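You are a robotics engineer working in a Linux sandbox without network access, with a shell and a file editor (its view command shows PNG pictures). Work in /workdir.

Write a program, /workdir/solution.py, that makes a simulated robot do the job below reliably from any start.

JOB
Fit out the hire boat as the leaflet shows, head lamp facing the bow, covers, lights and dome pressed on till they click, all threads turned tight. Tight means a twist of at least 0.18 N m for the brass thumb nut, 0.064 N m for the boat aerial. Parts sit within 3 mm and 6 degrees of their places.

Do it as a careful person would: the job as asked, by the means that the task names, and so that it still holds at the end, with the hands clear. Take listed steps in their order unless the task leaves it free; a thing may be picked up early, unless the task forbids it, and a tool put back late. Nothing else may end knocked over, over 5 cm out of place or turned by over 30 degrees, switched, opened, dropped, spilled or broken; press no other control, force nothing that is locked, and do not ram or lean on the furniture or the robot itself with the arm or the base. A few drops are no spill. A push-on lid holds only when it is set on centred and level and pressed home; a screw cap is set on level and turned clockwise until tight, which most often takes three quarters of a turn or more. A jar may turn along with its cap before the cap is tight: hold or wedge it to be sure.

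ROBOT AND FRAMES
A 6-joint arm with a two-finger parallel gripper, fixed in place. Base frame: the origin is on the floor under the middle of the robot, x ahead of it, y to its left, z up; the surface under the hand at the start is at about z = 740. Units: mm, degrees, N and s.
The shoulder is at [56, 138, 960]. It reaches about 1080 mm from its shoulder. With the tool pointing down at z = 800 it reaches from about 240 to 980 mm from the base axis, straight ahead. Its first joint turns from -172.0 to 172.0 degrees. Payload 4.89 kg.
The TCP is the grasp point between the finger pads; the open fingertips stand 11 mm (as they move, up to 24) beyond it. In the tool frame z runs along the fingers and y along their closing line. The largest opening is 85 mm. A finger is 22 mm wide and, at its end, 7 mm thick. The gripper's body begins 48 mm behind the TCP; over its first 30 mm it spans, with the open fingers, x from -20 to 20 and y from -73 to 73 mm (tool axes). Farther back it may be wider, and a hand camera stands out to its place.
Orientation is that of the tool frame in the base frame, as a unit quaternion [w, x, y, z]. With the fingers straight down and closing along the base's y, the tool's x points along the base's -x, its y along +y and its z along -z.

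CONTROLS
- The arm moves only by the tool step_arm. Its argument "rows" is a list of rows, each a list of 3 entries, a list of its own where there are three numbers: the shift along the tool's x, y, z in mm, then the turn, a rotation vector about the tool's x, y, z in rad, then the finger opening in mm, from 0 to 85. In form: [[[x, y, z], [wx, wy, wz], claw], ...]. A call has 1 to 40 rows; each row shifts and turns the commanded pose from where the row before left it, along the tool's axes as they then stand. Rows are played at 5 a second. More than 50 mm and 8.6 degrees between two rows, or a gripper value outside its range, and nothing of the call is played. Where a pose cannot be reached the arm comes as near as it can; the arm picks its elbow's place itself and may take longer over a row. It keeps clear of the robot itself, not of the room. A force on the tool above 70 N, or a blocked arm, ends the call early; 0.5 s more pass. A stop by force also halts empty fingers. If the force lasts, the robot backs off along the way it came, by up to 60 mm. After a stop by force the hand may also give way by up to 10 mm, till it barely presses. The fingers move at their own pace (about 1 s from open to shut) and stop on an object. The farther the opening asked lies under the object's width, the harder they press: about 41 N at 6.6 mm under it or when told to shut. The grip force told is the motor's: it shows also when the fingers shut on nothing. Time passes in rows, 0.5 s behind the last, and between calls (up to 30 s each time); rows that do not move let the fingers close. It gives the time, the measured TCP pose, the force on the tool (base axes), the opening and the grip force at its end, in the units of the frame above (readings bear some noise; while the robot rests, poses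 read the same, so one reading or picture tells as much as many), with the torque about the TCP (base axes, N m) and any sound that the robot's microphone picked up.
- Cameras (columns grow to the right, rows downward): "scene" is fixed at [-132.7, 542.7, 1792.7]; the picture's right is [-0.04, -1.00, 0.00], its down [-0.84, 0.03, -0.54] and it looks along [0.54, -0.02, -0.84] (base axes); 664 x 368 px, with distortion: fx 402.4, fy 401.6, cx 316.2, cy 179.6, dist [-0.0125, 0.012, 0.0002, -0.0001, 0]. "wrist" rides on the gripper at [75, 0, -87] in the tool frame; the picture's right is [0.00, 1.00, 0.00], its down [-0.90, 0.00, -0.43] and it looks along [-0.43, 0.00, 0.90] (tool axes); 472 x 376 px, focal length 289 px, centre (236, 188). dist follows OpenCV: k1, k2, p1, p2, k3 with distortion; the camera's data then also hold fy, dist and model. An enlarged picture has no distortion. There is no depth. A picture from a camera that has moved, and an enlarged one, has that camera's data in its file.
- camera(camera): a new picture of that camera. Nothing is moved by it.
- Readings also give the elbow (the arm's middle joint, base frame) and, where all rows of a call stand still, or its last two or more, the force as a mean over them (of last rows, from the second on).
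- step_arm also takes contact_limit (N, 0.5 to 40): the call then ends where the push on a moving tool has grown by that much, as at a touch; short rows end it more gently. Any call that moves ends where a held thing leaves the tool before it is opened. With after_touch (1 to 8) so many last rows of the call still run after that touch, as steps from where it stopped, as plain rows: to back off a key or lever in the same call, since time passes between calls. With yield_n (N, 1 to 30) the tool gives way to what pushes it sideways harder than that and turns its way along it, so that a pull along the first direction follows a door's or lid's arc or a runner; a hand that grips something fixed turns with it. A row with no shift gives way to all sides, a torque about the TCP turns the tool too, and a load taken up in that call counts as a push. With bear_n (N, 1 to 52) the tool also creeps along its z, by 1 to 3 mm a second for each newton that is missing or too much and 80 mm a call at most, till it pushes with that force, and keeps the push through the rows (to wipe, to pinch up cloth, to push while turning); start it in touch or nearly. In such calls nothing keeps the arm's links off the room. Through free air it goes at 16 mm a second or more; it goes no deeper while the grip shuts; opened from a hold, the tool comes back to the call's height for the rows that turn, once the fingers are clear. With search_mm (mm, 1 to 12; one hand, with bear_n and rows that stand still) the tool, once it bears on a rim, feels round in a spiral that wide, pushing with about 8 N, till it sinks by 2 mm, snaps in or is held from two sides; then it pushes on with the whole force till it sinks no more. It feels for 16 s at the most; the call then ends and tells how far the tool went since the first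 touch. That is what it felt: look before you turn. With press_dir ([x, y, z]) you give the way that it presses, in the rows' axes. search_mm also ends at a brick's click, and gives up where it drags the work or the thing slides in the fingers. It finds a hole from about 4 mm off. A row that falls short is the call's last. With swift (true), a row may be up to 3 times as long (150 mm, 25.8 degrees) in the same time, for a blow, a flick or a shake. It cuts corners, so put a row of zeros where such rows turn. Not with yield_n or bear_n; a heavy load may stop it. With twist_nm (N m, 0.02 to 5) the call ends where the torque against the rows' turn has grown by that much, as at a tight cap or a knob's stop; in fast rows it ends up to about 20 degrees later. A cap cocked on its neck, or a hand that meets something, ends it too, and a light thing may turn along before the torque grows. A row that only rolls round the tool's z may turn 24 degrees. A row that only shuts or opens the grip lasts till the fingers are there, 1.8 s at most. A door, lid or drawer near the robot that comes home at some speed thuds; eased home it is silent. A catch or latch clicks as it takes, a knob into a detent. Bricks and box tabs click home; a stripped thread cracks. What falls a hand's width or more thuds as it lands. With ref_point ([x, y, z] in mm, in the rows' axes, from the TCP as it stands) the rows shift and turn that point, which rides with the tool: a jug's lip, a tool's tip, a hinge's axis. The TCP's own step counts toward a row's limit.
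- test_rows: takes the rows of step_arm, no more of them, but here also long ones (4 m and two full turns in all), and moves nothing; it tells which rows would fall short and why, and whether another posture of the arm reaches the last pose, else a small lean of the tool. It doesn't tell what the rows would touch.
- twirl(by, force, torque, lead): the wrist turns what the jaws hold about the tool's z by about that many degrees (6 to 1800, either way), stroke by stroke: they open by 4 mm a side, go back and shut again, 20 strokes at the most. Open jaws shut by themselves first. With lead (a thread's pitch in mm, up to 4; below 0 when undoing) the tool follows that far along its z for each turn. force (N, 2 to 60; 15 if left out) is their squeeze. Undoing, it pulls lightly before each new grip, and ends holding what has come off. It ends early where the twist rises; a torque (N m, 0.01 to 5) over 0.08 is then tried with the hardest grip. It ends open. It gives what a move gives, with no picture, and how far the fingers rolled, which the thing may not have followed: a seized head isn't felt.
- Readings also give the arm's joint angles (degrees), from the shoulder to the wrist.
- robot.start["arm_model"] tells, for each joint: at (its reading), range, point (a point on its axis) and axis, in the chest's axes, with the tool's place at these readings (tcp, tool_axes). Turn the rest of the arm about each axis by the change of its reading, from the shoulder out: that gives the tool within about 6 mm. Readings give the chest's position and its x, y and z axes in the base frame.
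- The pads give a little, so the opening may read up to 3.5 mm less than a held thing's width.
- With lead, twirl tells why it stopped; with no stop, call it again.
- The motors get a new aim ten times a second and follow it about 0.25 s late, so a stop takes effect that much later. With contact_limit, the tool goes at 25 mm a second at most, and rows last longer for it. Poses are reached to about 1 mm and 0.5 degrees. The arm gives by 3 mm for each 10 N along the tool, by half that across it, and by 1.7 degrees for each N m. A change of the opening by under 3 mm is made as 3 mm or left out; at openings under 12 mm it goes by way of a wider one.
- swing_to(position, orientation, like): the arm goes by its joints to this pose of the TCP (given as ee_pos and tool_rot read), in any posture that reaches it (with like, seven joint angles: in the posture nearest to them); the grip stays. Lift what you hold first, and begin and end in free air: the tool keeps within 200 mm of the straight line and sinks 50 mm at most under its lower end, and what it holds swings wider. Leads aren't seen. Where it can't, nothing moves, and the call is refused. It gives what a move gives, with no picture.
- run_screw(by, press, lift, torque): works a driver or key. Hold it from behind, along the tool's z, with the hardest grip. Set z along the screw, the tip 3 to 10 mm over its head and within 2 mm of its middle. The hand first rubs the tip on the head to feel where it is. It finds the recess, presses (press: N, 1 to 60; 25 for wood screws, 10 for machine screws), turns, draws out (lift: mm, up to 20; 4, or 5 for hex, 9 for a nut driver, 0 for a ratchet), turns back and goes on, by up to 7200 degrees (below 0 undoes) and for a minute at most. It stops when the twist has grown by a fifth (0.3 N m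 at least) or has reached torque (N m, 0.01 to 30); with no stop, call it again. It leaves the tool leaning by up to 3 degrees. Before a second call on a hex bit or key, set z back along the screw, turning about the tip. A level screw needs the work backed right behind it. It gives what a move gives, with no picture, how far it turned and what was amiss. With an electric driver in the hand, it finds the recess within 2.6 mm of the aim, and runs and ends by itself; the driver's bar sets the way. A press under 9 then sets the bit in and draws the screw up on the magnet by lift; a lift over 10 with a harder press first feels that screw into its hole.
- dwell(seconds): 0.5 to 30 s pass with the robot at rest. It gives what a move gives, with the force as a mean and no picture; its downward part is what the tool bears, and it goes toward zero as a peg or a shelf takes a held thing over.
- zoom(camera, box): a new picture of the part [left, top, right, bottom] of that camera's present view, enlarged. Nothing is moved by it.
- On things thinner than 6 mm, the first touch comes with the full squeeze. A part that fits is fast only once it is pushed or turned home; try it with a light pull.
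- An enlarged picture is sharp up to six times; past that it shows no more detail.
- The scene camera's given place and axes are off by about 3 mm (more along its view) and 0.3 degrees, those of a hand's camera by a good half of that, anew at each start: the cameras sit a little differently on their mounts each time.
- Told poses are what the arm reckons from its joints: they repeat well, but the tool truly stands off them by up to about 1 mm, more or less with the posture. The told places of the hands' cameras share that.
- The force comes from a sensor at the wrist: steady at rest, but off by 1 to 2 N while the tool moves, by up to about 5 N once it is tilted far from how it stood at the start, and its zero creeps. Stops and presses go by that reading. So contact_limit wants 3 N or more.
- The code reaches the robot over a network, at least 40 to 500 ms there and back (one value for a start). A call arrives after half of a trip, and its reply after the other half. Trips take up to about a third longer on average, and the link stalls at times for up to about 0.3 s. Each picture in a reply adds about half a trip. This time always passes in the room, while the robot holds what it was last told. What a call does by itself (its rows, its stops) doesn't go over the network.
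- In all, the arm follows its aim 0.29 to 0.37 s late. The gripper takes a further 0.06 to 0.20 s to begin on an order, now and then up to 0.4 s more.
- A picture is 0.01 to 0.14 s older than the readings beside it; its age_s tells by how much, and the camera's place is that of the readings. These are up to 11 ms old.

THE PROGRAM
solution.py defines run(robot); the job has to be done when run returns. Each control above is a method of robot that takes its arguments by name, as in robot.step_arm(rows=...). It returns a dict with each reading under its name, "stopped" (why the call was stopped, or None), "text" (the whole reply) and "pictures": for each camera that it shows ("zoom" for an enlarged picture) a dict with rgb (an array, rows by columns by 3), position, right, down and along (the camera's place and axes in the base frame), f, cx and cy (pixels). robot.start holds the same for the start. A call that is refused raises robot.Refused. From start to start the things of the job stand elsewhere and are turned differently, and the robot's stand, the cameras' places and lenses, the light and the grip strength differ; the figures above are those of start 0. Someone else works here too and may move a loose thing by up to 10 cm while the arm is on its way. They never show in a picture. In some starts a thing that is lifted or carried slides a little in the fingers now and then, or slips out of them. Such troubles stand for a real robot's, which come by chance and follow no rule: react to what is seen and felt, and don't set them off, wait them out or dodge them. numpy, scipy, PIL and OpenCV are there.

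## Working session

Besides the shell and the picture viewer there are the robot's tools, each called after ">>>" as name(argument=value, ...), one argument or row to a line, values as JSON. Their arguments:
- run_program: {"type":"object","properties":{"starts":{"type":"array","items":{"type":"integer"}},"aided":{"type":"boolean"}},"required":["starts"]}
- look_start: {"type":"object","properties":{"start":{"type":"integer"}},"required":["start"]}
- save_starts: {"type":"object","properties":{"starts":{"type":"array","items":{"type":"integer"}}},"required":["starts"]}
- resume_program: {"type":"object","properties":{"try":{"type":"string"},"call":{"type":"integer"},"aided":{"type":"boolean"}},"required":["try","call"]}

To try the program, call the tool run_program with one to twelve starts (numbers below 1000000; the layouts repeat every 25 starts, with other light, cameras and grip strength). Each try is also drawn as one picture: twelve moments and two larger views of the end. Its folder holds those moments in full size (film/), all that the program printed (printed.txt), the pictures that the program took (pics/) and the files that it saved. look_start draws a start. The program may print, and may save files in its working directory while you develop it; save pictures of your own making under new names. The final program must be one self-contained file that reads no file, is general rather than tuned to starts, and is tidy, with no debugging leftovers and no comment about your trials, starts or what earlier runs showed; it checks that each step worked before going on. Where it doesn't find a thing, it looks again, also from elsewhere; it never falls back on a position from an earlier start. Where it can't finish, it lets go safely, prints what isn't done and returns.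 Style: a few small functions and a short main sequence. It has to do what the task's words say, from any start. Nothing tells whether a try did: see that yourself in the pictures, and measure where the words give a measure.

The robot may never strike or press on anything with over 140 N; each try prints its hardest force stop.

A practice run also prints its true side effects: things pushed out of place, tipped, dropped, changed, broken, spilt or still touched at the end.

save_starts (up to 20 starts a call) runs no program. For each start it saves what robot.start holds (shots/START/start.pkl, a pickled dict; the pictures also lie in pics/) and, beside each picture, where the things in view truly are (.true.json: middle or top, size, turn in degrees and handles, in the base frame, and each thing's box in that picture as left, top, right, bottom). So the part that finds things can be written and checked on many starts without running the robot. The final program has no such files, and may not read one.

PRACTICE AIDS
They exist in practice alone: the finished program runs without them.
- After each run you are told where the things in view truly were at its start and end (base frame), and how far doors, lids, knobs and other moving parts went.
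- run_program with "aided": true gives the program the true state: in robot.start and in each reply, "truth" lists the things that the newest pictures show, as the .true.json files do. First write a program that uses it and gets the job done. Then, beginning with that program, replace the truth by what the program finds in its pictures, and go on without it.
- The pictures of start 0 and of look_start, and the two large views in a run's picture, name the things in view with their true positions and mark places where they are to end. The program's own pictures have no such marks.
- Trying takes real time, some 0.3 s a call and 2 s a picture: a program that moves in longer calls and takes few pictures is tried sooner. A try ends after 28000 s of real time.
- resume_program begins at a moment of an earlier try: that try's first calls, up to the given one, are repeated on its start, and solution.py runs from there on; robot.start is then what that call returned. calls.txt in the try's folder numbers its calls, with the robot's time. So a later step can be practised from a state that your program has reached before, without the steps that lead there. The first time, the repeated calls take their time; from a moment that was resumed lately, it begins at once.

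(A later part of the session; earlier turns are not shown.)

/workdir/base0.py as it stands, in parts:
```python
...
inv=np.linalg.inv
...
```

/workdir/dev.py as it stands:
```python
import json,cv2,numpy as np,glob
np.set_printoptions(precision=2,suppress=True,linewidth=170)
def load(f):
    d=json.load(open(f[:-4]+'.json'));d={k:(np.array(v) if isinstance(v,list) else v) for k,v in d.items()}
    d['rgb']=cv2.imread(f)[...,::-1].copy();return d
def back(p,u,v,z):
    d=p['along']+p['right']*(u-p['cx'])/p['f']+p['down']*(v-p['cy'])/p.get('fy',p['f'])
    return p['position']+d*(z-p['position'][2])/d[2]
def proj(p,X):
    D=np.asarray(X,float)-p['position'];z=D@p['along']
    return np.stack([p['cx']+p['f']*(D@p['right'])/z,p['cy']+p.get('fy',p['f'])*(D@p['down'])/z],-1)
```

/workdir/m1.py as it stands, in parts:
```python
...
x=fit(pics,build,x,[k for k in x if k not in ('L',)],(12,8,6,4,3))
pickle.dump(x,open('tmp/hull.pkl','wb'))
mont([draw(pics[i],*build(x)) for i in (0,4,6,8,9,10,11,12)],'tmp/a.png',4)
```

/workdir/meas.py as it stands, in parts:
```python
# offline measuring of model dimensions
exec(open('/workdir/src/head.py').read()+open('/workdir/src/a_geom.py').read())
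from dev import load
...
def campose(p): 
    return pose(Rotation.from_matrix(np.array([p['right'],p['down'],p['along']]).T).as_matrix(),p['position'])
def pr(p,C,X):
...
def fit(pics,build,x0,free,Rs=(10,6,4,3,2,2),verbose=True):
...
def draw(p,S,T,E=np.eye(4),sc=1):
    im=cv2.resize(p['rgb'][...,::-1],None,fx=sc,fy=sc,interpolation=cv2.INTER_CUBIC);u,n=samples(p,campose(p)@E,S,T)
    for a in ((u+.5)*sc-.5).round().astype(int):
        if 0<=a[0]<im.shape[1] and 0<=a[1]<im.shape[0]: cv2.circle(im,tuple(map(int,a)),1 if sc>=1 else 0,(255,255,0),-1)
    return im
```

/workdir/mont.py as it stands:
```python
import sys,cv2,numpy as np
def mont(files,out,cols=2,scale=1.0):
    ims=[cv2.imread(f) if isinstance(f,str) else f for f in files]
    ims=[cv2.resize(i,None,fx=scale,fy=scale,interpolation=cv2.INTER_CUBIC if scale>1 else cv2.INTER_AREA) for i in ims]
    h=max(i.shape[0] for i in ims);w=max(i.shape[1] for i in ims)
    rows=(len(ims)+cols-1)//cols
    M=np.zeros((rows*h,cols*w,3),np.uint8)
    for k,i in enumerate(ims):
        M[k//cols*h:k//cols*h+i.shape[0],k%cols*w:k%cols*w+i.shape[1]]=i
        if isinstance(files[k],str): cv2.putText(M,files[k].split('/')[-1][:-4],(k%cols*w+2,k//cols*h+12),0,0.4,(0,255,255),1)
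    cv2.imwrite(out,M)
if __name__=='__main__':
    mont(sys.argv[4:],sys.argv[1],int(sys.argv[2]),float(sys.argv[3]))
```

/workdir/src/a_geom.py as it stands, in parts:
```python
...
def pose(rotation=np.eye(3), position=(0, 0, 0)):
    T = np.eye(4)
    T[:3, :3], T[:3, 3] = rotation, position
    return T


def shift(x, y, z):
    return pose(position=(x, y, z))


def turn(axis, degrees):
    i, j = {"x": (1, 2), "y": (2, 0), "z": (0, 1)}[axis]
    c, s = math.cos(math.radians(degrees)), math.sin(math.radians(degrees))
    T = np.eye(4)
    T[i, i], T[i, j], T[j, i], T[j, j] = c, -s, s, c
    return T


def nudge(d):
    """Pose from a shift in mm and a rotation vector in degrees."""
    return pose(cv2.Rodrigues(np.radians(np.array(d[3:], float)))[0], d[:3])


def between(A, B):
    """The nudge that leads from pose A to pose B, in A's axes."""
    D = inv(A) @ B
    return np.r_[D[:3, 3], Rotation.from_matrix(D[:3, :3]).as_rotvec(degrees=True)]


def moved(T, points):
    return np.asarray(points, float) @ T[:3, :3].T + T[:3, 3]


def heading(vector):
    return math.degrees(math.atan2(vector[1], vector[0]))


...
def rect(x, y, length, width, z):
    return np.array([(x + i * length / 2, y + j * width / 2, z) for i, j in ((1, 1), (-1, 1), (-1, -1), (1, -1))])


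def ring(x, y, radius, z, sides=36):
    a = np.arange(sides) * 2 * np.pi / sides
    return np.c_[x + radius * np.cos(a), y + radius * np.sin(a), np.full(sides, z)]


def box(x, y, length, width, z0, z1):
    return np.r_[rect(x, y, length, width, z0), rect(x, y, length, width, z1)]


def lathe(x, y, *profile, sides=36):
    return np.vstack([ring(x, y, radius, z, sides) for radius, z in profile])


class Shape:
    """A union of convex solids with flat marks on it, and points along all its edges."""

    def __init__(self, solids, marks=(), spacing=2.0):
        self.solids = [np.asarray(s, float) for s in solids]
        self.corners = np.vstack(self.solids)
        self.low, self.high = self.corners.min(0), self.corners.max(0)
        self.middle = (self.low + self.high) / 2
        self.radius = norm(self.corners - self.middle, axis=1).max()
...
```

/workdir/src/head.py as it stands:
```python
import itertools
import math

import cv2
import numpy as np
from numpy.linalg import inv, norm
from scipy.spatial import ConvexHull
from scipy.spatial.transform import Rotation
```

>>> run_program(
  starts=[0],
  aided=true,
)

```text
start 0: the program ran to its end; ended at 124 s after 124 calls; force stops 0; side effects: none; picture: runs/006_start0/film.png
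truly, at the start (base frame, mm): hire boat hull middle [562.0, 421.0, 827.0], turned -45.0 degrees; boat power pack middle [947.0, 165.0, 763.0], turned -36.0 degrees; boat power pack middle [760.0, 71.0, 763.0], turned 134.0 degrees; radio receiver middle [764.0, 451.0, 760.0], turned -1.0 degrees; speed controller middle [635.0, 578.0, 760.0], turned 18.0 degrees; drive motor middle [111.0, 576.0, 764.0], turned -166.0 degrees; drive motor middle [176.0, 705.0, 764.0], turned -124.0 degrees; bait hopper middle [224.0, 852.0, 767.0], turned -40.0 degrees; bait hopper middle [512.0, 781.0, 767.0], turned 165.0 degrees; boat cowl middle [338.0, 388.0, 761.0], turned 133.0 degrees; boat handle middle [559.0, 154.0, 761.0], turned 144.0 degrees; motor cover middle [393.0, 710.0, 760.0], turned 7.0 degrees; motor cover middle [254.0, 601.0, 760.0], turned -36.0 degrees; brass thumb nut middle [809.0, 139.0, 748.0], turned 103.0 degrees; brass thumb nut middle [714.0, 156.0, 748.0], turned 20.0 degrees; red side light middle [949.0, 252.0, 751.0], turned -23.0 degrees
truly, at the end (base frame, mm): hire boat hull middle [562.0, 421.0, 827.0], turned -45.0 degrees; boat power pack middle [947.0, 165.0, 763.0], turned -36.0 degrees; boat power pack middle [760.0, 71.0, 763.0], turned 134.0 degrees; radio receiver middle [764.0, 451.0, 760.0], turned -1.0 degrees; speed controller middle [635.0, 578.0, 760.0], turned 18.0 degrees; drive motor middle [111.0, 576.0, 764.0], turned -166.0 degrees; drive motor middle [176.0, 705.0, 764.0], turned -124.0 degrees; bait hopper middle [224.0, 852.0, 767.0], turned -40.0 degrees; bait hopper middle [512.0, 781.0, 767.0], turned 165.0 degrees; boat cowl middle [338.0, 388.0, 761.0], turned 133.0 degrees; boat handle middle [559.0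, 154.0, 761.0], turned 144.0 degrees; motor cover middle [393.0, 710.0, 760.0], turned 7.0 degrees; motor cover middle [254.0, 601.0, 760.0], turned -36.0 degrees; brass thumb nut middle [809.0, 139.0, 748.0], turned 103.0 degrees; brass thumb nut middle [714.0, 156.0, 748.0], turned 20.0 degrees; red side light middle [949.0, 252.0, 751.0], turned -23.0 degrees
[0.8 0.2 0.2][ 0.3 -0.7  0.1][-0.6 -0.3  0. ][ 0.2 -0.7  0. ][ 0.8  0.  -0.1][ 0.2  0.7 -0.3][-0.6  0.4 -0.5][0.6 0.2 0.5][-0.2  0.1  0.4][0.3 0.1 0.3][-0.1 -0.   0.2][-0.   0.2  0.7][-0.1  0.6  0.7][0.2 0.4 0.2][0.8 0.9 0.3][1.  0.7 0.2][ 0.7 -0.3 -0. ][ 0.7 -0.4 -0.4][ 0.4 -1.  -0. ][ 0.5 -1.1  0.2][ 1.   0.1 -0.1][-0.2 -0.7 -0. ][ 1.1 -0.5  0.1][0.5 0.5 0.1][ 1.  -0.6 -0.1][0.1 0.5 0.1][ 0.5 -0.2  0.2][0.4 1.  0.4][ 0.7 -0.3 -0.3][1.4 0.1 0.3]85 85.2 0.1
54 54.0 0.1
36 36.0 0.0
23 22.8 0.1
0 0.0 32.2
```

```bash
cd /workdir; P=runs/006_start0/pics; ls $P/*.png | xargs -n1 basename | sed 's/.png//; s/_zoom/z/; s/_wrist/w/' | tr '\n' ' '; python3 mont.py tmp/a.png 2 1.2 $(ls $P/*zoom.png | tail -4);  python3 mont.py tmp/b.png 6 0.7 $(ls $P/*zoom.png | sed -n '8,12p;13,15p;18,22p;23,27p') $(ls $P/*wrist.png | tail -5)
```

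```text
000_scene 000w 003w 004z 008w 009z 013w 014z 017w 018z 022w 023z 027w 028z 031w 032z 038w 039z 040z 041z 042z 044z 050w 051z 052z 053z 054z 055z 061w 062z 063z 064z 065z 066z 072w 073z 074z 075z 076z 077z 083w 084z 085z 086z 087z 088z 094w 095z 096z 097z 098z 099z 108z 114z 120z 126z 133w 136w 138w 140w 142w 
```

View /workdir/tmp/a.png

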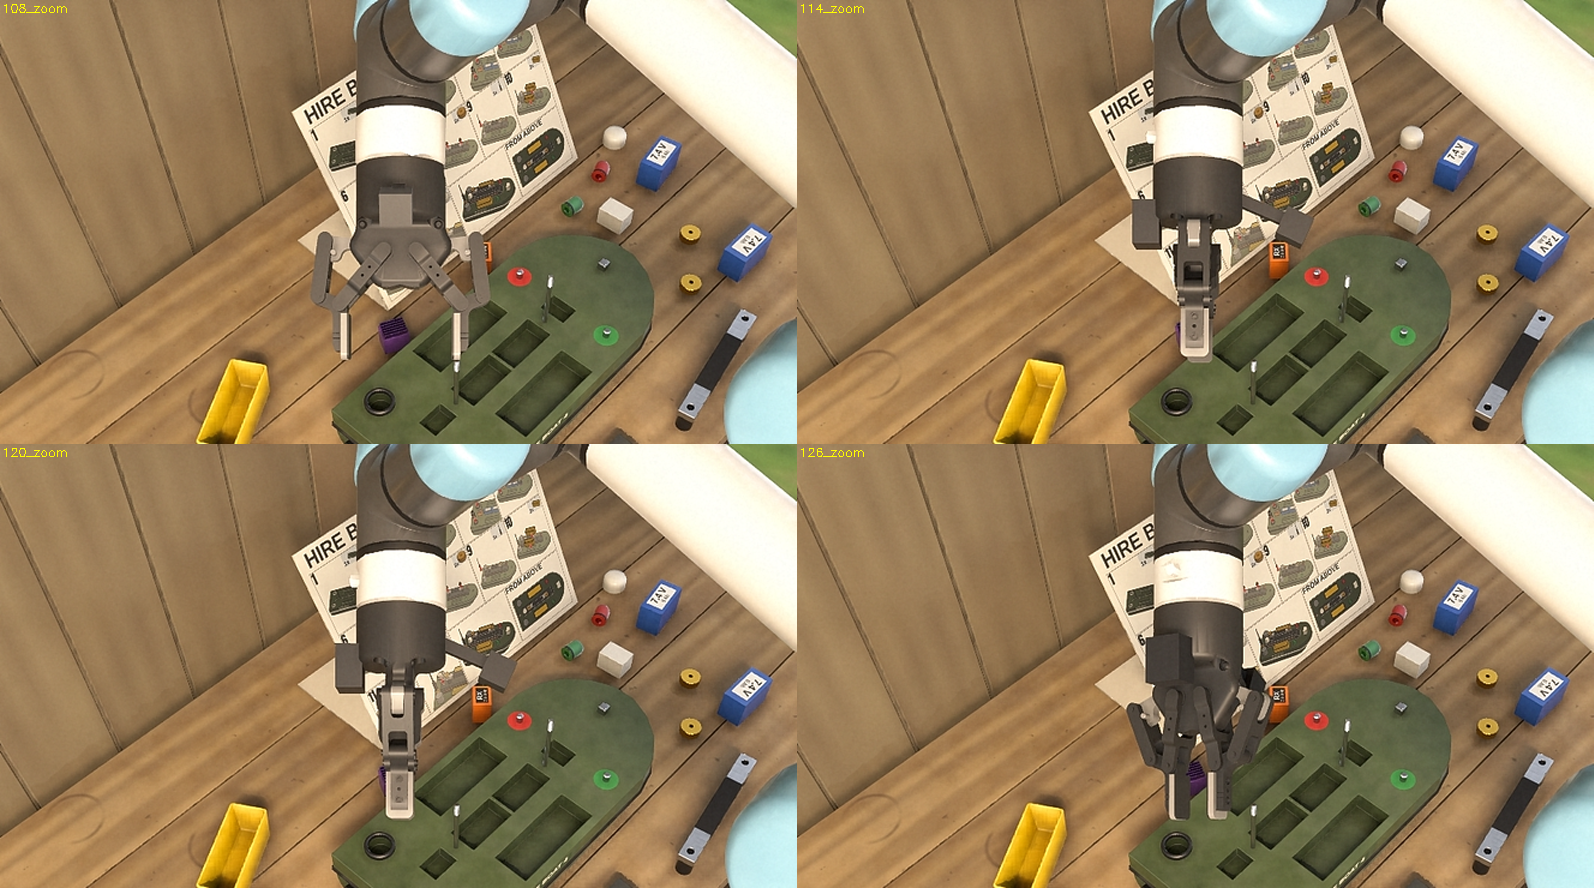

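View /workdir/tmp/b.png

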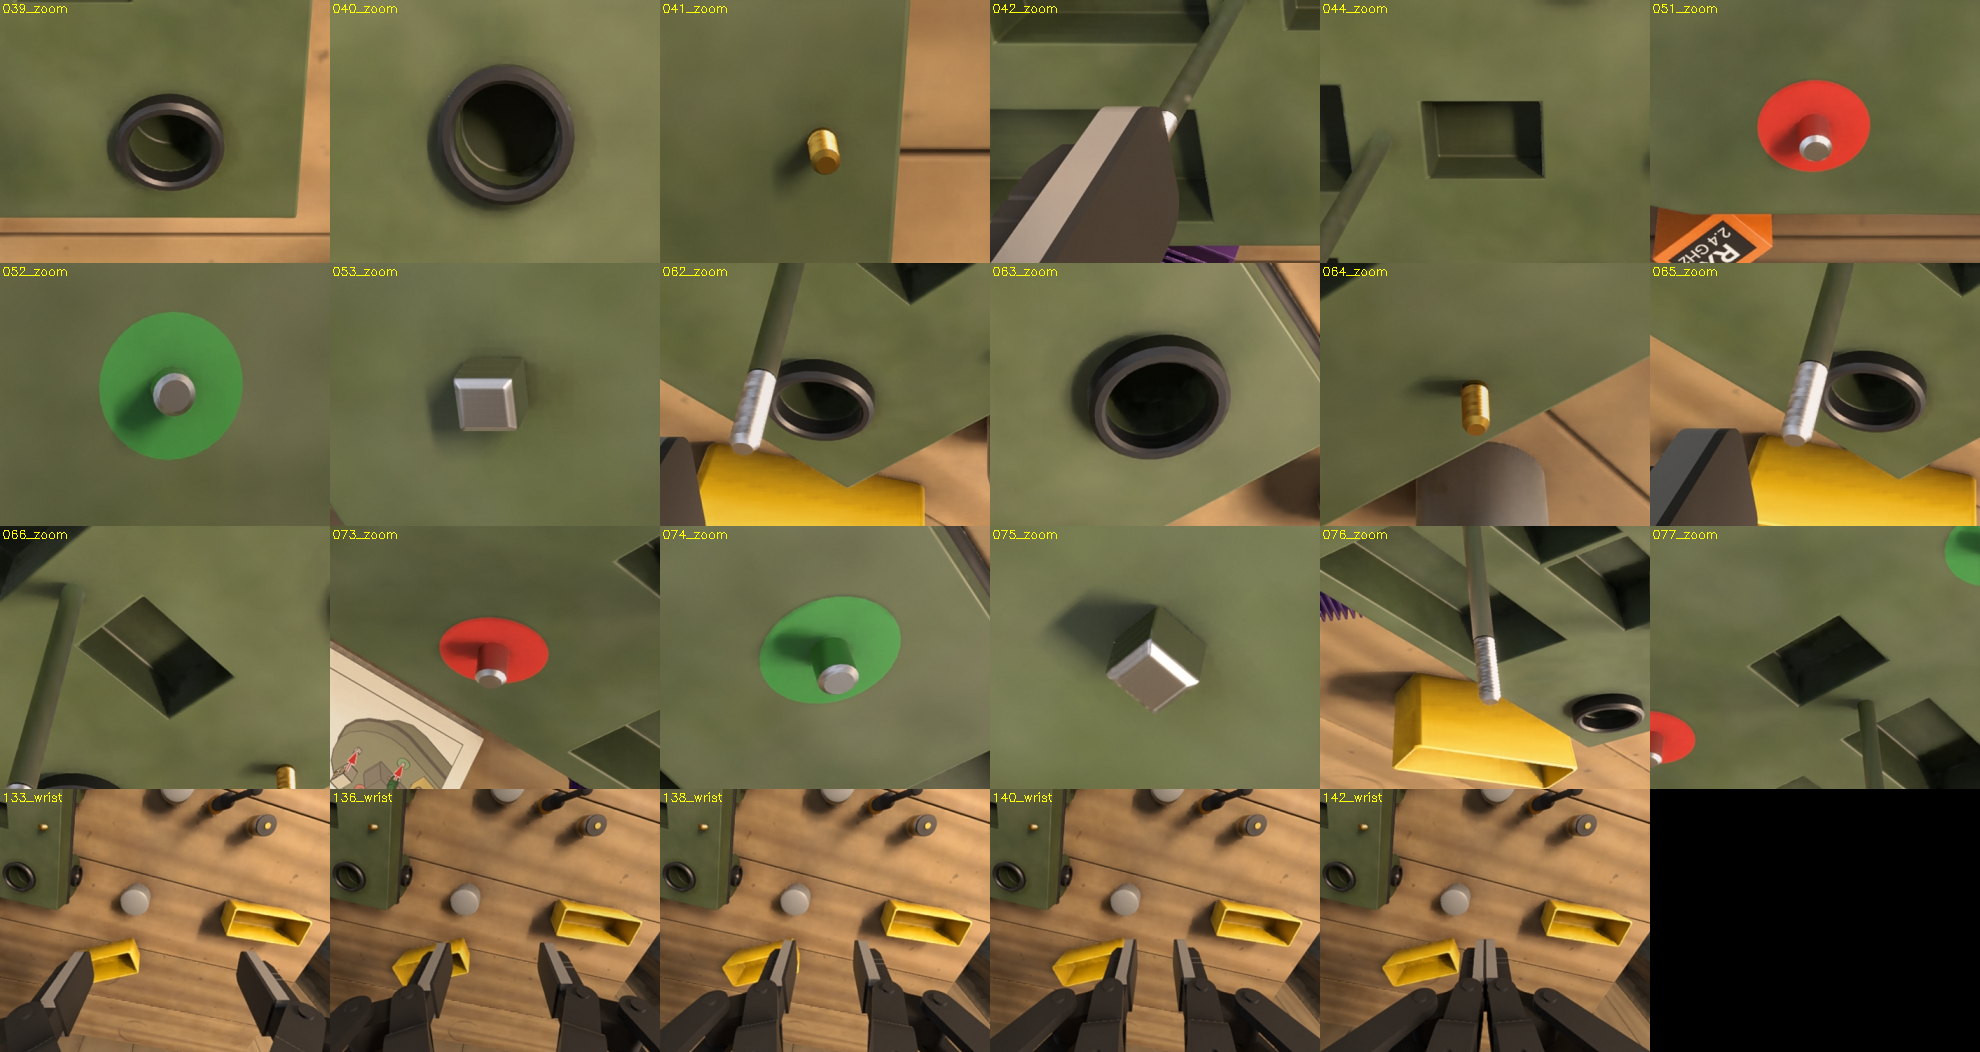

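```bash
cd /workdir; cat > m2.py <<'E'
from meas import *
import glob,pickle,meas,sys
from mont import mont
fs=[f for f in sorted(glob.glob('runs/006_start0/pics/*.png')) if 3<=int(f.split('/')[-1][:3])<100]
pics=[load(f) for f in fs]
x=pickle.load(open('tmp/hull.pkl','rb'))
x.update(mx=-176.5,mr=20,mh=10,mi=14.8,mc=1.5,sr=3.5,sc=1,gr=4.7,gh=10,gc=1.2,qs=12,qh=11,qc=1.2,ar=3,ah=12,ac=1,cl=28,cw=38,rw=28,rl=38,A=-44.5)
cache={}
def build(x):
    key=tuple(v for k,v in x.items() if k[0] not in 'XYZAe')
    if key not in cache:
        g=type('o',(),x);a=np.radians(np.arange(-90,91,180/11))
        out=np.r_[[(-g.L/2,-g.W/2)],np.c_[g.bx+(g.L/2-g.bx)*np.cos(a)/np.cos(a).max(),g.W/2*np.sin(a)],[(-g.L/2,g.W/2)]]
        peg=lambda x,y,r,h,c:lathe(x,y,(r,-1),(r,h-c),(r-c,h))
        so=[np.r_[np.c_[out,np.zeros(len(out))],np.c_[out*.99,np.full(len(out),-1.5)]]]+[peg(s,0,g.sr,g.sh,g.sc) for s in (g.s1,g.s2)]+[peg(g.mx,s*g.my,g.mr,g.mh,g.mc) for s in (1,-1)]
        so+=[peg(g.lx,s*g.ly,g.gr,g.gh,g.gc) for s in (1,-1)]+[np.r_[box(g.qx,0,g.qs,g.qs,-1,g.qh-g.qc),rect(g.qx,0,g.qs-2*g.qc,g.qs-2*g.qc,g.qh)],peg(g.ax,0,g.ar,g.ah,g.ac)]
        mk=[rect(g.hx,s*g.hy,g.hl,g.hw,0) for s in (1,-1)]+[rect(p,0,g.pl,g.pw,0) for p in (g.p1,g.p2)]+[rect(g.rx,0,g.rl,g.rw,0),rect(g.cx,0,g.cl,g.cw,0)]+[ring(g.lx,s*g.ly,g.lr,0) for s in (1,-1)]+[ring(g.mx,s*g.my,g.mi+1,g.mh) for s in (1,-1)]
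        cache[key]=Shape(so,mk,1.5)
    return cache[key],shift(x['X'],x['Y'],x['Z'])@turn('z',x['A']),nudge([x[f'e{i}'] for i in range(6)])
es=[f'e{i}' for i in range(6)]
for h in (0,1):
    meas.HALF=h
    y=fit(pics[:14],build,dict(x,e2=1.5),['X','Y','Z','A']+es,(8,6,4,3,2))
x=y
groups={}
for p in pics: 
    k=[k for k in groups if norm(np.array(k)-p['position'])<1]
    groups.setdefault(k[0] if k else tuple(p['position']),[]).append(p)
def setpose(p,C): p['position']=C[:3,3];p['right'],p['down'],p['along']=C[:3,:3].T
for it in range(3):
    for k,g in groups.items():
        y=fit(g,build,x,es,(6,4,3,2),False)
        if it==0: print(np.array([y[e]-x[e] for e in es]))
        C=campose(g[0])@build(y)[2]@inv(build(x)[2])
        for p in g: setpose(p,C)
    x=fit(pics,build,x,[k for k in x if k not in ['L','X','Y','Z','A']+es],(8,5,3) if it<2 else (3,2,2))
pickle.dump(x,open('tmp/hull2.pkl','wb'))
mont([draw(pics[[f[-12:-9] for f in fs].index(i)],*build(x)) for i in ('040','041','052','053','062','063','064','075')],'tmp/a.png',4)
E
time python3 m2.py
```

```text
n 25251 med 0.33 X=560.75 Y=421.32 Z=824.76 A=-44.14 e0=-1.55 e1=1.10 e2=2.42 e3=0.19 e4=0.53 e5=-0.64
n 25229 med 0.28 X=560.76 Y=421.32 Z=824.72 A=-44.14 e0=-1.77 e1=0.93 e2=2.50 e3=0.23 e4=0.51 e5=-0.63
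[-0.23  0.15  0.09  0.03  0.06  0.05]
[ 0.01  0.19  0.18  0.05 -0.01  0.  ]
[ 0.12  0.14  0.08  0.02  0.   -0.03]
[-0.17  0.26 -0.36  0.02  0.02  0.02]
[ 0.14  0.11  0.09  0.06  0.01 -0.06]
[-0.71 -0.15 -1.91  0.21  0.34  0.42]
[-0.7  -0.05  0.78 -0.23  0.    0.06]
[-0.51  1.14  0.3   0.23  0.32  0.6 ]
[-1.36  0.25 -0.14  0.03 -0.05  0.35]
[ 1.18  0.65 -0.6   0.32 -0.32  0.29]
[0.01 0.29 0.92 0.   0.11 0.28]
n 44626 med 0.44 W=210.35 hx=-29.30 hy=69.19 hl=129.08 hw=48.72 p1=8.91 p2=-67.48 pl=71.66 pw=37.52 rx=-146.61 rl=37.36 rw=26.87 cx=84.15 cl=27.41 cw=37.24 lx=91.38 ly=72.35 lr=16.18 mx=-176.65 my=67.01 mr=20.13 mh=8.97 mi=13.94 s1=56.32 s2=-114.47 sh=89.27 sr=2.99 qx=179.66 qs=11.92 qh=11.61 gr=4.58 gh=10.94 ax=-207.54 ar=2.94 ah=12.03 bx=114.52 mc=1.57 sc=1.08 gc=1.31 qc=1.51 ac=1.48
n 45016 med 0.32 W=210.32 hx=-29.37 hy=69.18 hl=129.16 hw=48.68 p1=8.91 p2=-67.49 pl=71.59 pw=37.53 rx=-146.74 rl=37.39 rw=26.39 cx=84.14 cl=27.38 cw=37.26 lx=91.37 ly=72.35 lr=16.17 mx=-176.86 my=67.09 mr=20.27 mh=8.09 mi=13.76 s1=56.34 s2=-114.36 sh=89.42 sr=2.99 qx=179.69 qs=11.90 qh=11.70 gr=4.61 gh=11.06 ax=-207.46 ar=3.01 ah=11.55 bx=114.40 mc=1.78 sc=1.08 gc=1.36 qc=1.55 ac=1.64
n 44498 med 0.26 W=210.28 hx=-29.38 hy=69.18 hl=129.15 hw=48.69 p1=8.88 p2=-67.50 pl=71.62 pw=37.52 rx=-146.73 rl=37.52 rw=26.41 cx=84.14 cl=27.29 cw=37.27 lx=91.38 ly=72.35 lr=16.20 mx=-176.79 my=67.05 mr=20.34 mh=7.96 mi=13.71 s1=56.35 s2=-114.36 sh=89.51 sr=2.96 qx=179.70 qs=11.87 qh=11.78 gr=4.63 gh=11.11 ax=-207.33 ar=3.07 ah=11.39 bx=114.01 mc=1.74 sc=1.06 gc=1.40 qc=1.54 ac=1.75
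real	6m43.753s
user	12m49.892s
sys	0m15.628s
```

View /workdir/tmp/a.png

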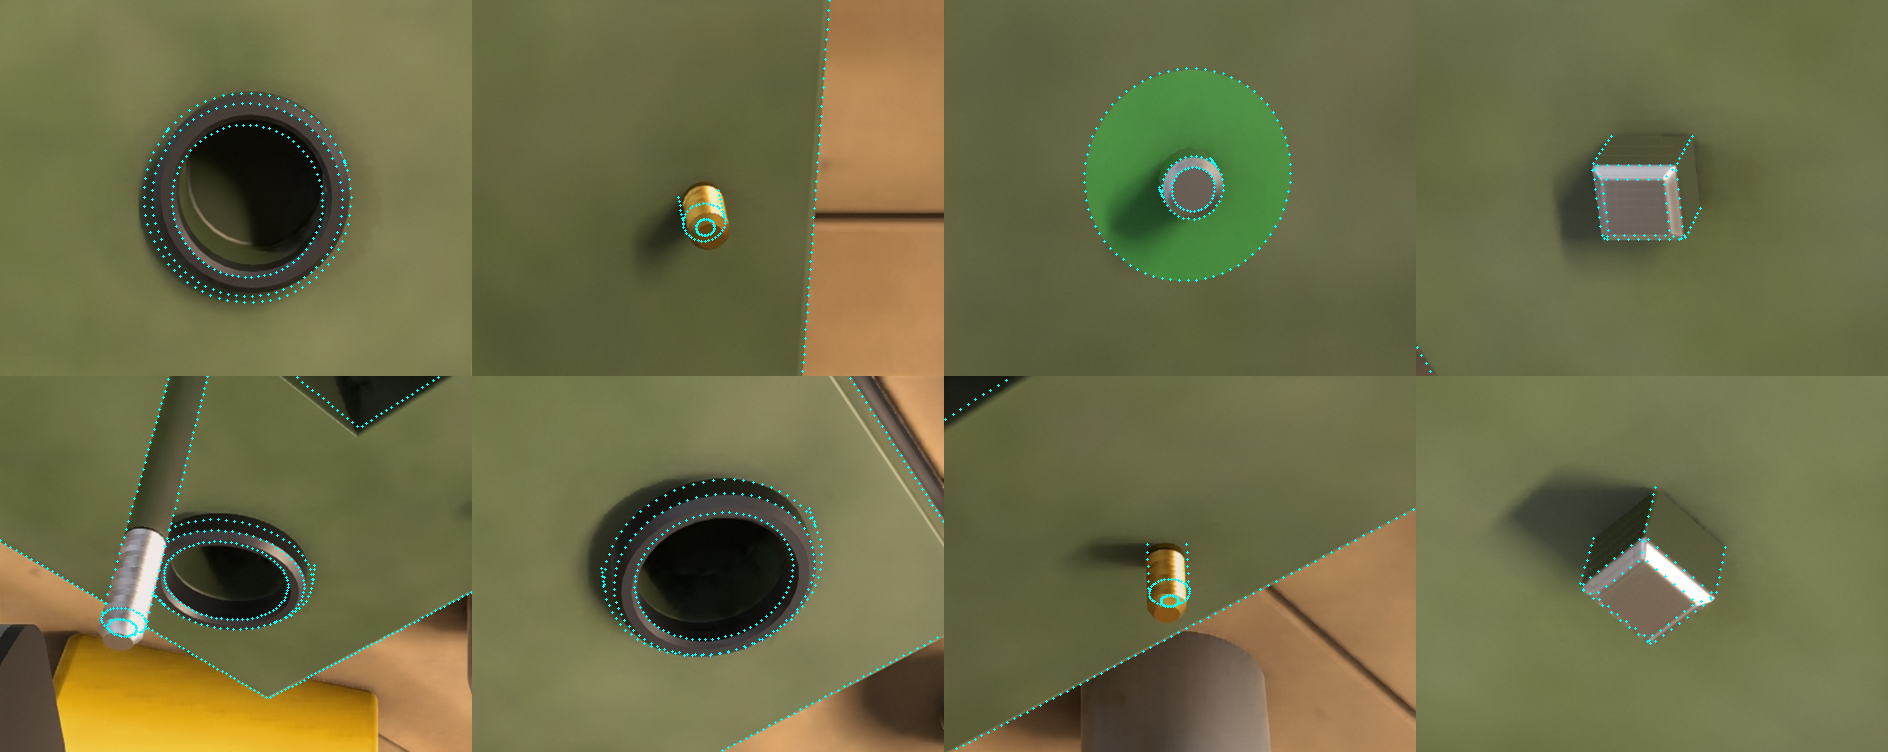

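```bash
cd /workdir; export OMP_NUM_THREADS=1 OPENBLAS_NUM_THREADS=1; echo 'export OMP_NUM_THREADS=1 OPENBLAS_NUM_THREADS=1' >> ~/.bashrc; sed -i '1a import os;os.environ["OMP_NUM_THREADS"]=os.environ["OPENBLAS_NUM_THREADS"]="1"' meas.py; python3 - <<'E'
s=open('src/a_geom.py').read()
a=s.index('class Shape:')
s=s[:a]+'''class Solid:
    """The convex hull of some points."""

    def __init__(self, points):
        self.corners = np.asarray(points, float)
        self.hull = ConvexHull(self.corners)
        self.planes = np.unique(self.hull.equations.round(5), axis=0)
        self.middle = (self.corners.min(0) + self.corners.max(0)) / 2
        self.radius = norm(self.corners - self.middle, axis=1).max()

    def heights(self, points):
        return points @ self.planes[:, :3].T + self.planes[:, 3]

    def edges(self):
        """Rows of both ends and the normals of the two faces that meet there."""
        normals = self.hull.equations[:, :3]
        return [(*self.corners[np.delete(self.hull.simplices[i], k)], normals[i], normals[j])
                for i, neighbours in enumerate(self.hull.neighbors) for k, j in enumerate(neighbours)
                if j > i and normals[i] @ normals[j] < 0.9999]


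class Shape:
    """A union of convex solids with flat marks on it, and points along all its edges."""

    def __init__(self, solids, marks=(), spacing=1.5):
        self.solids = [Solid(points) for points in solids]
        self.corners = np.vstack(solids)
        self.low, self.high = self.corners.min(0), self.corners.max(0)
        self.middle = (self.low + self.high) / 2
        self.radius = norm(self.corners - self.middle, axis=1).max()
        edges = [edge for solid in self.solids for edge in solid.edges()]
        for loop in marks:
            normal = np.cross(loop[1] - loop[0], loop[2] - loop[1])
            edges += [(a, b, normal / norm(normal), normal / norm(normal)) for a, b in zip(loop, np.roll(loop, -1, 0))]
        a, b, left, right = np.array(edges).transpose(1, 0, 2)
        length = norm(b - a, axis=1)
        count = np.maximum(1, np.round(length / spacing)).astype(int)
        edge = np.repeat(np.arange(len(a)), count)
        along = np.concatenate([(np.arange(n) + 0.5) / n for n in count])
        self.points = a[edge] + (b - a)[edge] * along[:, None]
        self.tangents, self.left, self.right = ((b - a) / length[:, None])[edge], left[edge], right[edge]
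        bend = (self.left * self.right).sum(1)
        self.sharp = (bend < 0.6) | (bend > 0.99999)

    def blocks(self, points, eye, margin=0.0):
        """Which of the points are hidden from the eye by this shape, grown by the margin."""
        hidden = np.zeros(len(points), bool)
        rays = points - eye
        rays = rays / norm(rays, axis=1)[:, None]
        for solid in self.solids:
            sight = solid.middle - eye
            near = np.flatnonzero(~hidden & (sight @ sight - (rays @ sight) ** 2 < (solid.radius + abs(margin)) ** 2))
            if len(near):
                heights = solid.heights(points[near]) - margin
                rate = solid.heights(eye) - margin - heights + 1e-9
                cross = -heights / rate
                hidden[near] = np.where(rate < 0, cross, 0).max(1) < np.where(rate > 0, cross, 1).min(1)
        return hidden

    def distance(self, points):
        return np.min([solid.heights(points).max(1) for solid in self.solids], axis=0)

    def edges_seen(self, eye):
        """Points and tangents of the outline, creases and marks as seen from the eye."""
        rays = eye - self.points
        left, right = (rays * self.left).sum(1) > 0, (rays * self.right).sum(1) > 0
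        chosen = np.flatnonzero((left != right) | (left & self.sharp))
        if len(self.solids) > 1:
            chosen = chosen[~self.blocks(self.points[chosen], eye, -0.2)]
        return self.points[chosen], self.tangents[chosen]
'''
open('src/a_geom.py','w').write(s)
E
cat > m3.py <<'E'
from meas import *
import pickle,sys
from mont import mont
hx=pickle.load(open('tmp/hull2.pkl','rb'))
# remove the unobservable turn about the tool's z: true yaw about -44.8
CAM=pose(Rotation.from_matrix(np.array([[0,1,0],[-.9028,0,-.4301],[-.4301,0,.9028]]).T).as_matrix(),(75.1,0,-87.9))
E=nudge([hx[f'e{i}'] for i in range(6)])
P=lambda *n:[load(f'runs/005_start0/pics/{i:03d}_zoom.png') for i in n]
E=inv(CAM)@turn('z',.75)@shift(0,0,-1.5)@CAM@E;print(between(np.eye(4),E))
def L(g,n): return lathe(0,0,*[(getattr(g,f'r{i}'),getattr(g,f'z{i}')) for i in n])
J={
'pack':(P(7,19,31,43),dict(X=760,Y=71,A=134,l=70,w=36,h=46,ll=50,lw=26),lambda g:([box(0,0,g.l,g.w,0,g.h)],[rect(0,0,g.ll,g.lw,g.h)]),'Z l w ll lw',0),
'nut':(P(8,20,32,44),dict(X=714,Y=156,A=0,r=14.8,h=17,ri=3.3),lambda g:([lathe(0,0,(g.r,0),(g.r,g.h))],[ring(0,0,g.ri,g.h)]),'Z r h ri',0),
'red':(P(9,21,33,45),dict(X=936,Y=258,A=-23,r0=11.2,z0=0,r1=11,z1=19,r2=9.5,z2=25,r3=6,z3=29,ri=5,b0=1.5,b1=5.5),lambda g:([L(g,range(4))],[ring(0,0,g.ri,0)[::-1]]),'Z A r0 r1 r2 r3 z3 ri',1),
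'lamp':(P(11,23,35,47),dict(X=863,Y=242,A=-135,l=30,w=42,h=30),lambda g:([box(0,0,g.l,g.w,0,g.h)],[]),'A l w h',0),
'dome':(P(24,36,48),dict(X=1029,Y=220,A=0,r0=18,z0=0,r1=18,z1=17,r2=16,z2=23,r3=11,z3=26),lambda g:([L(g,range(4))],[]),'r0 r1 r2 r3 z3',0),
'motor':(P(58,68,78),dict(X=176,Y=705,A=0,r=14,h=40,r2=13,h2=45,r3=4,h3=48),lambda g:([lathe(0,0,(g.r,0),(g.r,g.h)),lathe(0,0,(g.r2,g.h-1),(g.r2,g.h2)),lathe(0,0,(g.r3,g.h),(g.r3,g.h3))],[]),'r h r2 h2 r3 h3',0),
'cover':(P(59,69,79),dict(X=254,Y=601,A=0,r0=23,z0=0,r1=23,z1=37,r2=21.5,z2=40),lambda g:([L(g,range(3))],[]),'r0 r1 r2 z1 z2',0),
'aerial':(P(58,60,68,69,70,71,78,79,80,81),dict(X=220,Y=651,A=0,r0=12,z0=0,r1=12,z1=17,r2=9,z2=22,r3=8.5,z3=66,r4=3.5,z4=76,r5=3,z5=142,r6=4.5,z6=150),lambda g:([L(g,range(3)),L(g,(2,3,4)),L(g,(4,5)),lathe(0,0,(g.r6,g.z5),(g.r6,g.z6))],[]),'r0 r1 z1 r2 z2 r3 z3 r4 z4 r5 z5 r6 z6',0),
'hopper':(P(61,70,71,80,81),dict(X=224,Y=852,A=-40,l=129,w=49,l0=126,w0=46,h=55,t=2.5),lambda g:([np.r_[rect(0,0,g.l0,g.w0,0),rect(0,0,g.l,g.w,g.h)]],[rect(0,0,g.l-2*g.t,g.w-2*g.t,g.h)]),'A l w l0 w0 h t',0),
'cowl':(P(88,89,99,100),dict(X=338,Y=388,A=133,a=-150,b=150,c=125,w=54,w1=54,h=32,h0=10,s1=85,s2=-85,ri=4.5,px=-127,pr=4.6,ph=42),lambda g:([np.r_[box((g.a+g.b)/2,0,g.b-g.a,g.w,0,g.h0),rect((g.a+g.c)/2,0,g.c-g.a,g.w1,g.h)],lathe(g.px,0,(g.pr,g.h-1),(g.pr,g.ph))],[ring(s,0,g.ri,g.h) for s in (g.s1,g.s2)]),'A a b c w w1 h h0 s1 ri px pr ph',0),
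'handle':(P(93,94,103,104),dict(X=559,Y=154,A=144,l=196,w=24,h=42,h0=32,s=85,r=10,ri=4.5,k=50),lambda g:([box(0,0,g.l,g.w,g.h0,g.h)]+[lathe(s,0,(g.r,0),(g.r,g.h0+1)) for s in (g.s,-g.s)],[ring(s,0,g.ri,g.h) for s in (g.s,-g.s)]+[rect(0,0,2*g.k,g.w,g.h)]),'A l w h h0 s r ri k',0),
}
ims=[]
for name in sys.argv[1:]:
    pics,x,sh,free,lie=J[name];x['Z']=740
    def build(x):
        g=type('o',(),x);T=shift(g.X,g.Y,g.Z)@turn('z',g.A)
        if lie: T=T@shift(0,0,11.3)@turn('y',90)
        return Shape(*sh(g),1),T,E
    x=fit(pics,build,x,['X','Y','A'],(40,30,20,12,8),False)
    print(name,end=' ');x=fit(pics,build,x,['X','Y']+free.split(),(16,12,8,6,4))
    ims+=[draw(p,*build(x)) for p in (pics if len(pics)<5 else pics[-4:-1])][-3:]
mont(ims,'tmp/a.png',6,.7)
E
time python3 m3.py pack nut red lamp dome motor cover aerial hopper cowl handle
```

```text
[-0.82  1.56  1.14  0.23  0.18  0.04]
pack n 2225 med 0.6 X=760.01 Y=70.72 Z=740.90 l=70.00 w=36.09 ll=50.42 lw=26.38
nut n 783 med 1.35 X=713.84 Y=155.70 Z=744.16 r=14.64 h=13.42 ri=3.26
red n 788 med 0.93 X=936.60 Y=258.94 Z=740.26 A=-22.81 r0=11.80 r1=11.63 r2=10.24 r3=9.20 z3=26.56 ri=4.65
lamp n 560 med 0.44 X=856.92 Y=246.66 A=-132.54 l=29.70 w=42.48 h=30.03
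dome n 367 med 1.33 X=1024.85 Y=221.37 r0=18.06 r1=18.06 r2=10.29 r3=11.25? z3=21.77?
motor n 839 med 0.51 X=174.68 Y=704.99 r=13.88 h=41.14 r2=13.52 h2=44.67 r3=4.09 h3=47.79
cover n 984 med 0.4 X=254.05 Y=600.28 r0=23.13 r1=23.04 r2=22.34 z1=37.03 z2=38.67
aerial n 4032 med 0.29 X=216.11 Y=649.72 r0=11.80 r1=12.04 z1=16.15 r2=8.91 z2=20.54 r3=8.90 z3=70.51 r4=3.37 z4=80.91 r5=2.85 z5=145.37 r6=3.97 z6=153.72
hopper n 5103 med 0.51 X=223.46 Y=852.45 A=-40.03 l=129.21 w=49.11 l0=120.48 w0=42.98 h=55.12 t=2.52
cowl n 1862 med 0.23 X=336.59 Y=389.79 A=133.09 a=-152.38 b=148.87 c=127.17 w=51.31 w1=54.02 h=33.31 h0=8.76 s1=78.25 ri=4.09 px=-132.60 pr=4.57 ph=41.59
handle n 1607 med 0.62 X=559.02 Y=153.88 A=144.16 l=195.41 w=24.42 h=41.86 h0=31.80 s=83.89 r=10.78 ri=4.14 k=49.61
real	0m8.680s
user	0m8.431s
sys	0m0.232s
```

View /workdir/tmp/a.png

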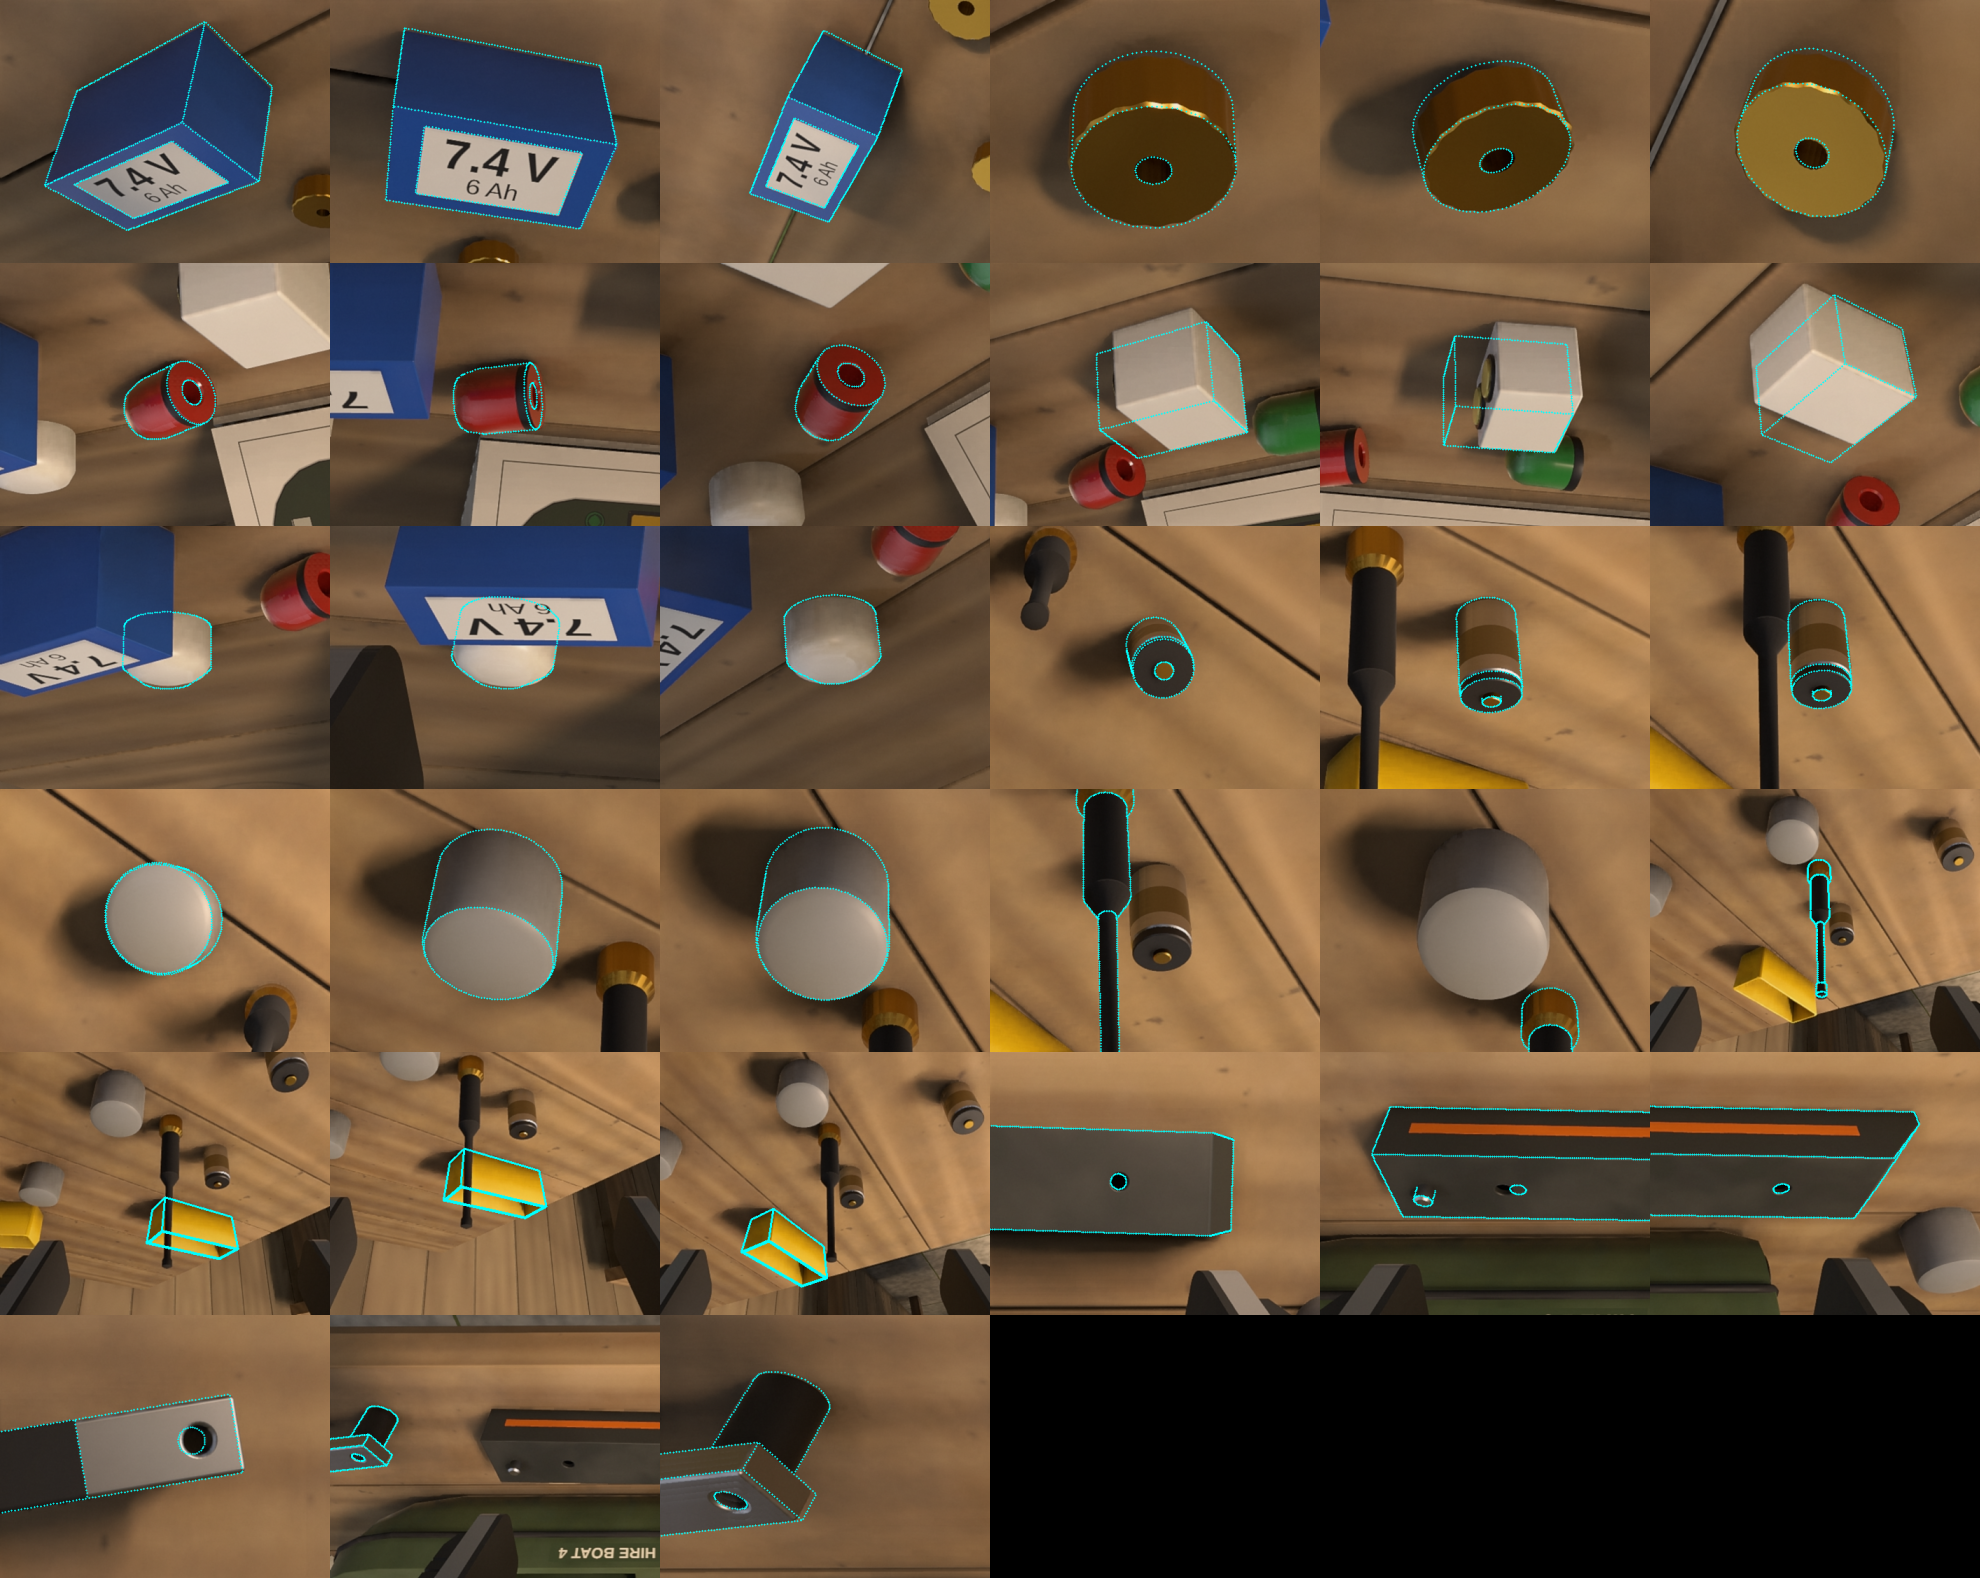

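```bash
cd /workdir; cat > m4.py <<'E'
exec(open('m3.py').read().split('ims=[]')[0])
J['lamp']=(P(11,23,35,47),dict(X=862,Y=250,A=-135,l=30,w=40,h=33),)+J['lamp'][2:]
def tri(obs):
    A=np.zeros((3,3));b=np.zeros(3)
    for p,u,v in obs:
        C=campose(p)@E;d=C[:3,:3]@[(u+.5-p['cx'])/p['f'],(v+.5-p['cy'])/p['f'],1];d/=norm(d);M=np.eye(3)-np.outer(d,d);A+=M;b+=M@C[:3,3]
    return np.linalg.solve(A,b)
a,b,c=P(23,35,47)
k=lambda u,v,ox,oy:((u-ox)/.7,(v-oy)/.7)
print(tri([(a,*k(1528,385,1320,263)),(c,*k(1484,877,1320,789))]),tri([(a,*k(1577,430,1320,263)),(c,*k(1584,922,1320,789))]),tri([(a,*k(1447,408,1320,263)),(c,*k(1424,930,1320,789))]))
# leaflet corners from the scene camera and the wrist camera
s1=load('runs/003_start0/pics/001_zoom.png');s2=load('runs/003_start0/pics/002_zoom.png');w=load('runs/005_start0/pics/116_wrist.png')
def tri2(s,u,v,u2,v2):
    A=np.zeros((3,3));b=np.zeros(3)
    for p,u,v,e in ((s,u,v,np.eye(4)),(w,u2,v2,E)):
        C=campose(p)@e;d=C[:3,:3]@[(u+.5-p['cx'])/p['f'],(v+.5-p['cy'])/p['f'],1];d/=norm(d);M=np.eye(3)-np.outer(d,d);A+=M;b+=M@C[:3,3]
    return np.linalg.solve(A,b)
g=lambda X,Y:((1030-X/1.7)/3.2,(1080-Y/1.7)/3.2)
TL=tri2(s1,6,270,*g(35,43));BR=tri2(s2,633,64,*g(1635,1230));print(TL,BR)
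from dev import back
BL=back(w,*g(82,1215),BR[2]);print(BL,norm(BL-BR),norm(TL-BL),heading(BR-BL), moved(inv(shift(*BL[:2],740)@turn('z',heading(BR-BL))),[TL,back(s2,20,245,742)]))
sc=load('runs/003_start0/pics/000_scene.png')
print(moved(inv(shift(562,421,740)@turn('z',-45)),[BL,BR]+[back(sc,u,v,740) for u,v in ((57,218),(526,89),(381,10),(170,368),(290,368))]))
E
python3 m4.py
```

```text
[-0.82  1.56  1.14  0.23  0.18  0.04]
[824.35 241.29 769.28] [850.81 271.41 769.74] [844.36 220.95 770.82]
[ 802.48  692.93 1009.39] [991.24 282.82 745.52]
[690.6  585.34 745.52] 426.49892280087295 306.1371490852521 -45.178685650033984 [[  2.55 155.2  269.39]
 [ 10.03 202.96   2.  ]]
[[ -25.27  207.14    5.52]
 [ 401.23  205.81    5.52]
 [-696.98  515.      0.  ]
 [ 715.51 -245.58    0.  ]
 [ 727.96  425.25    0.  ]
 [-714.8   -56.98    0.  ]
 [-520.51 -267.6     0.  ]]
```

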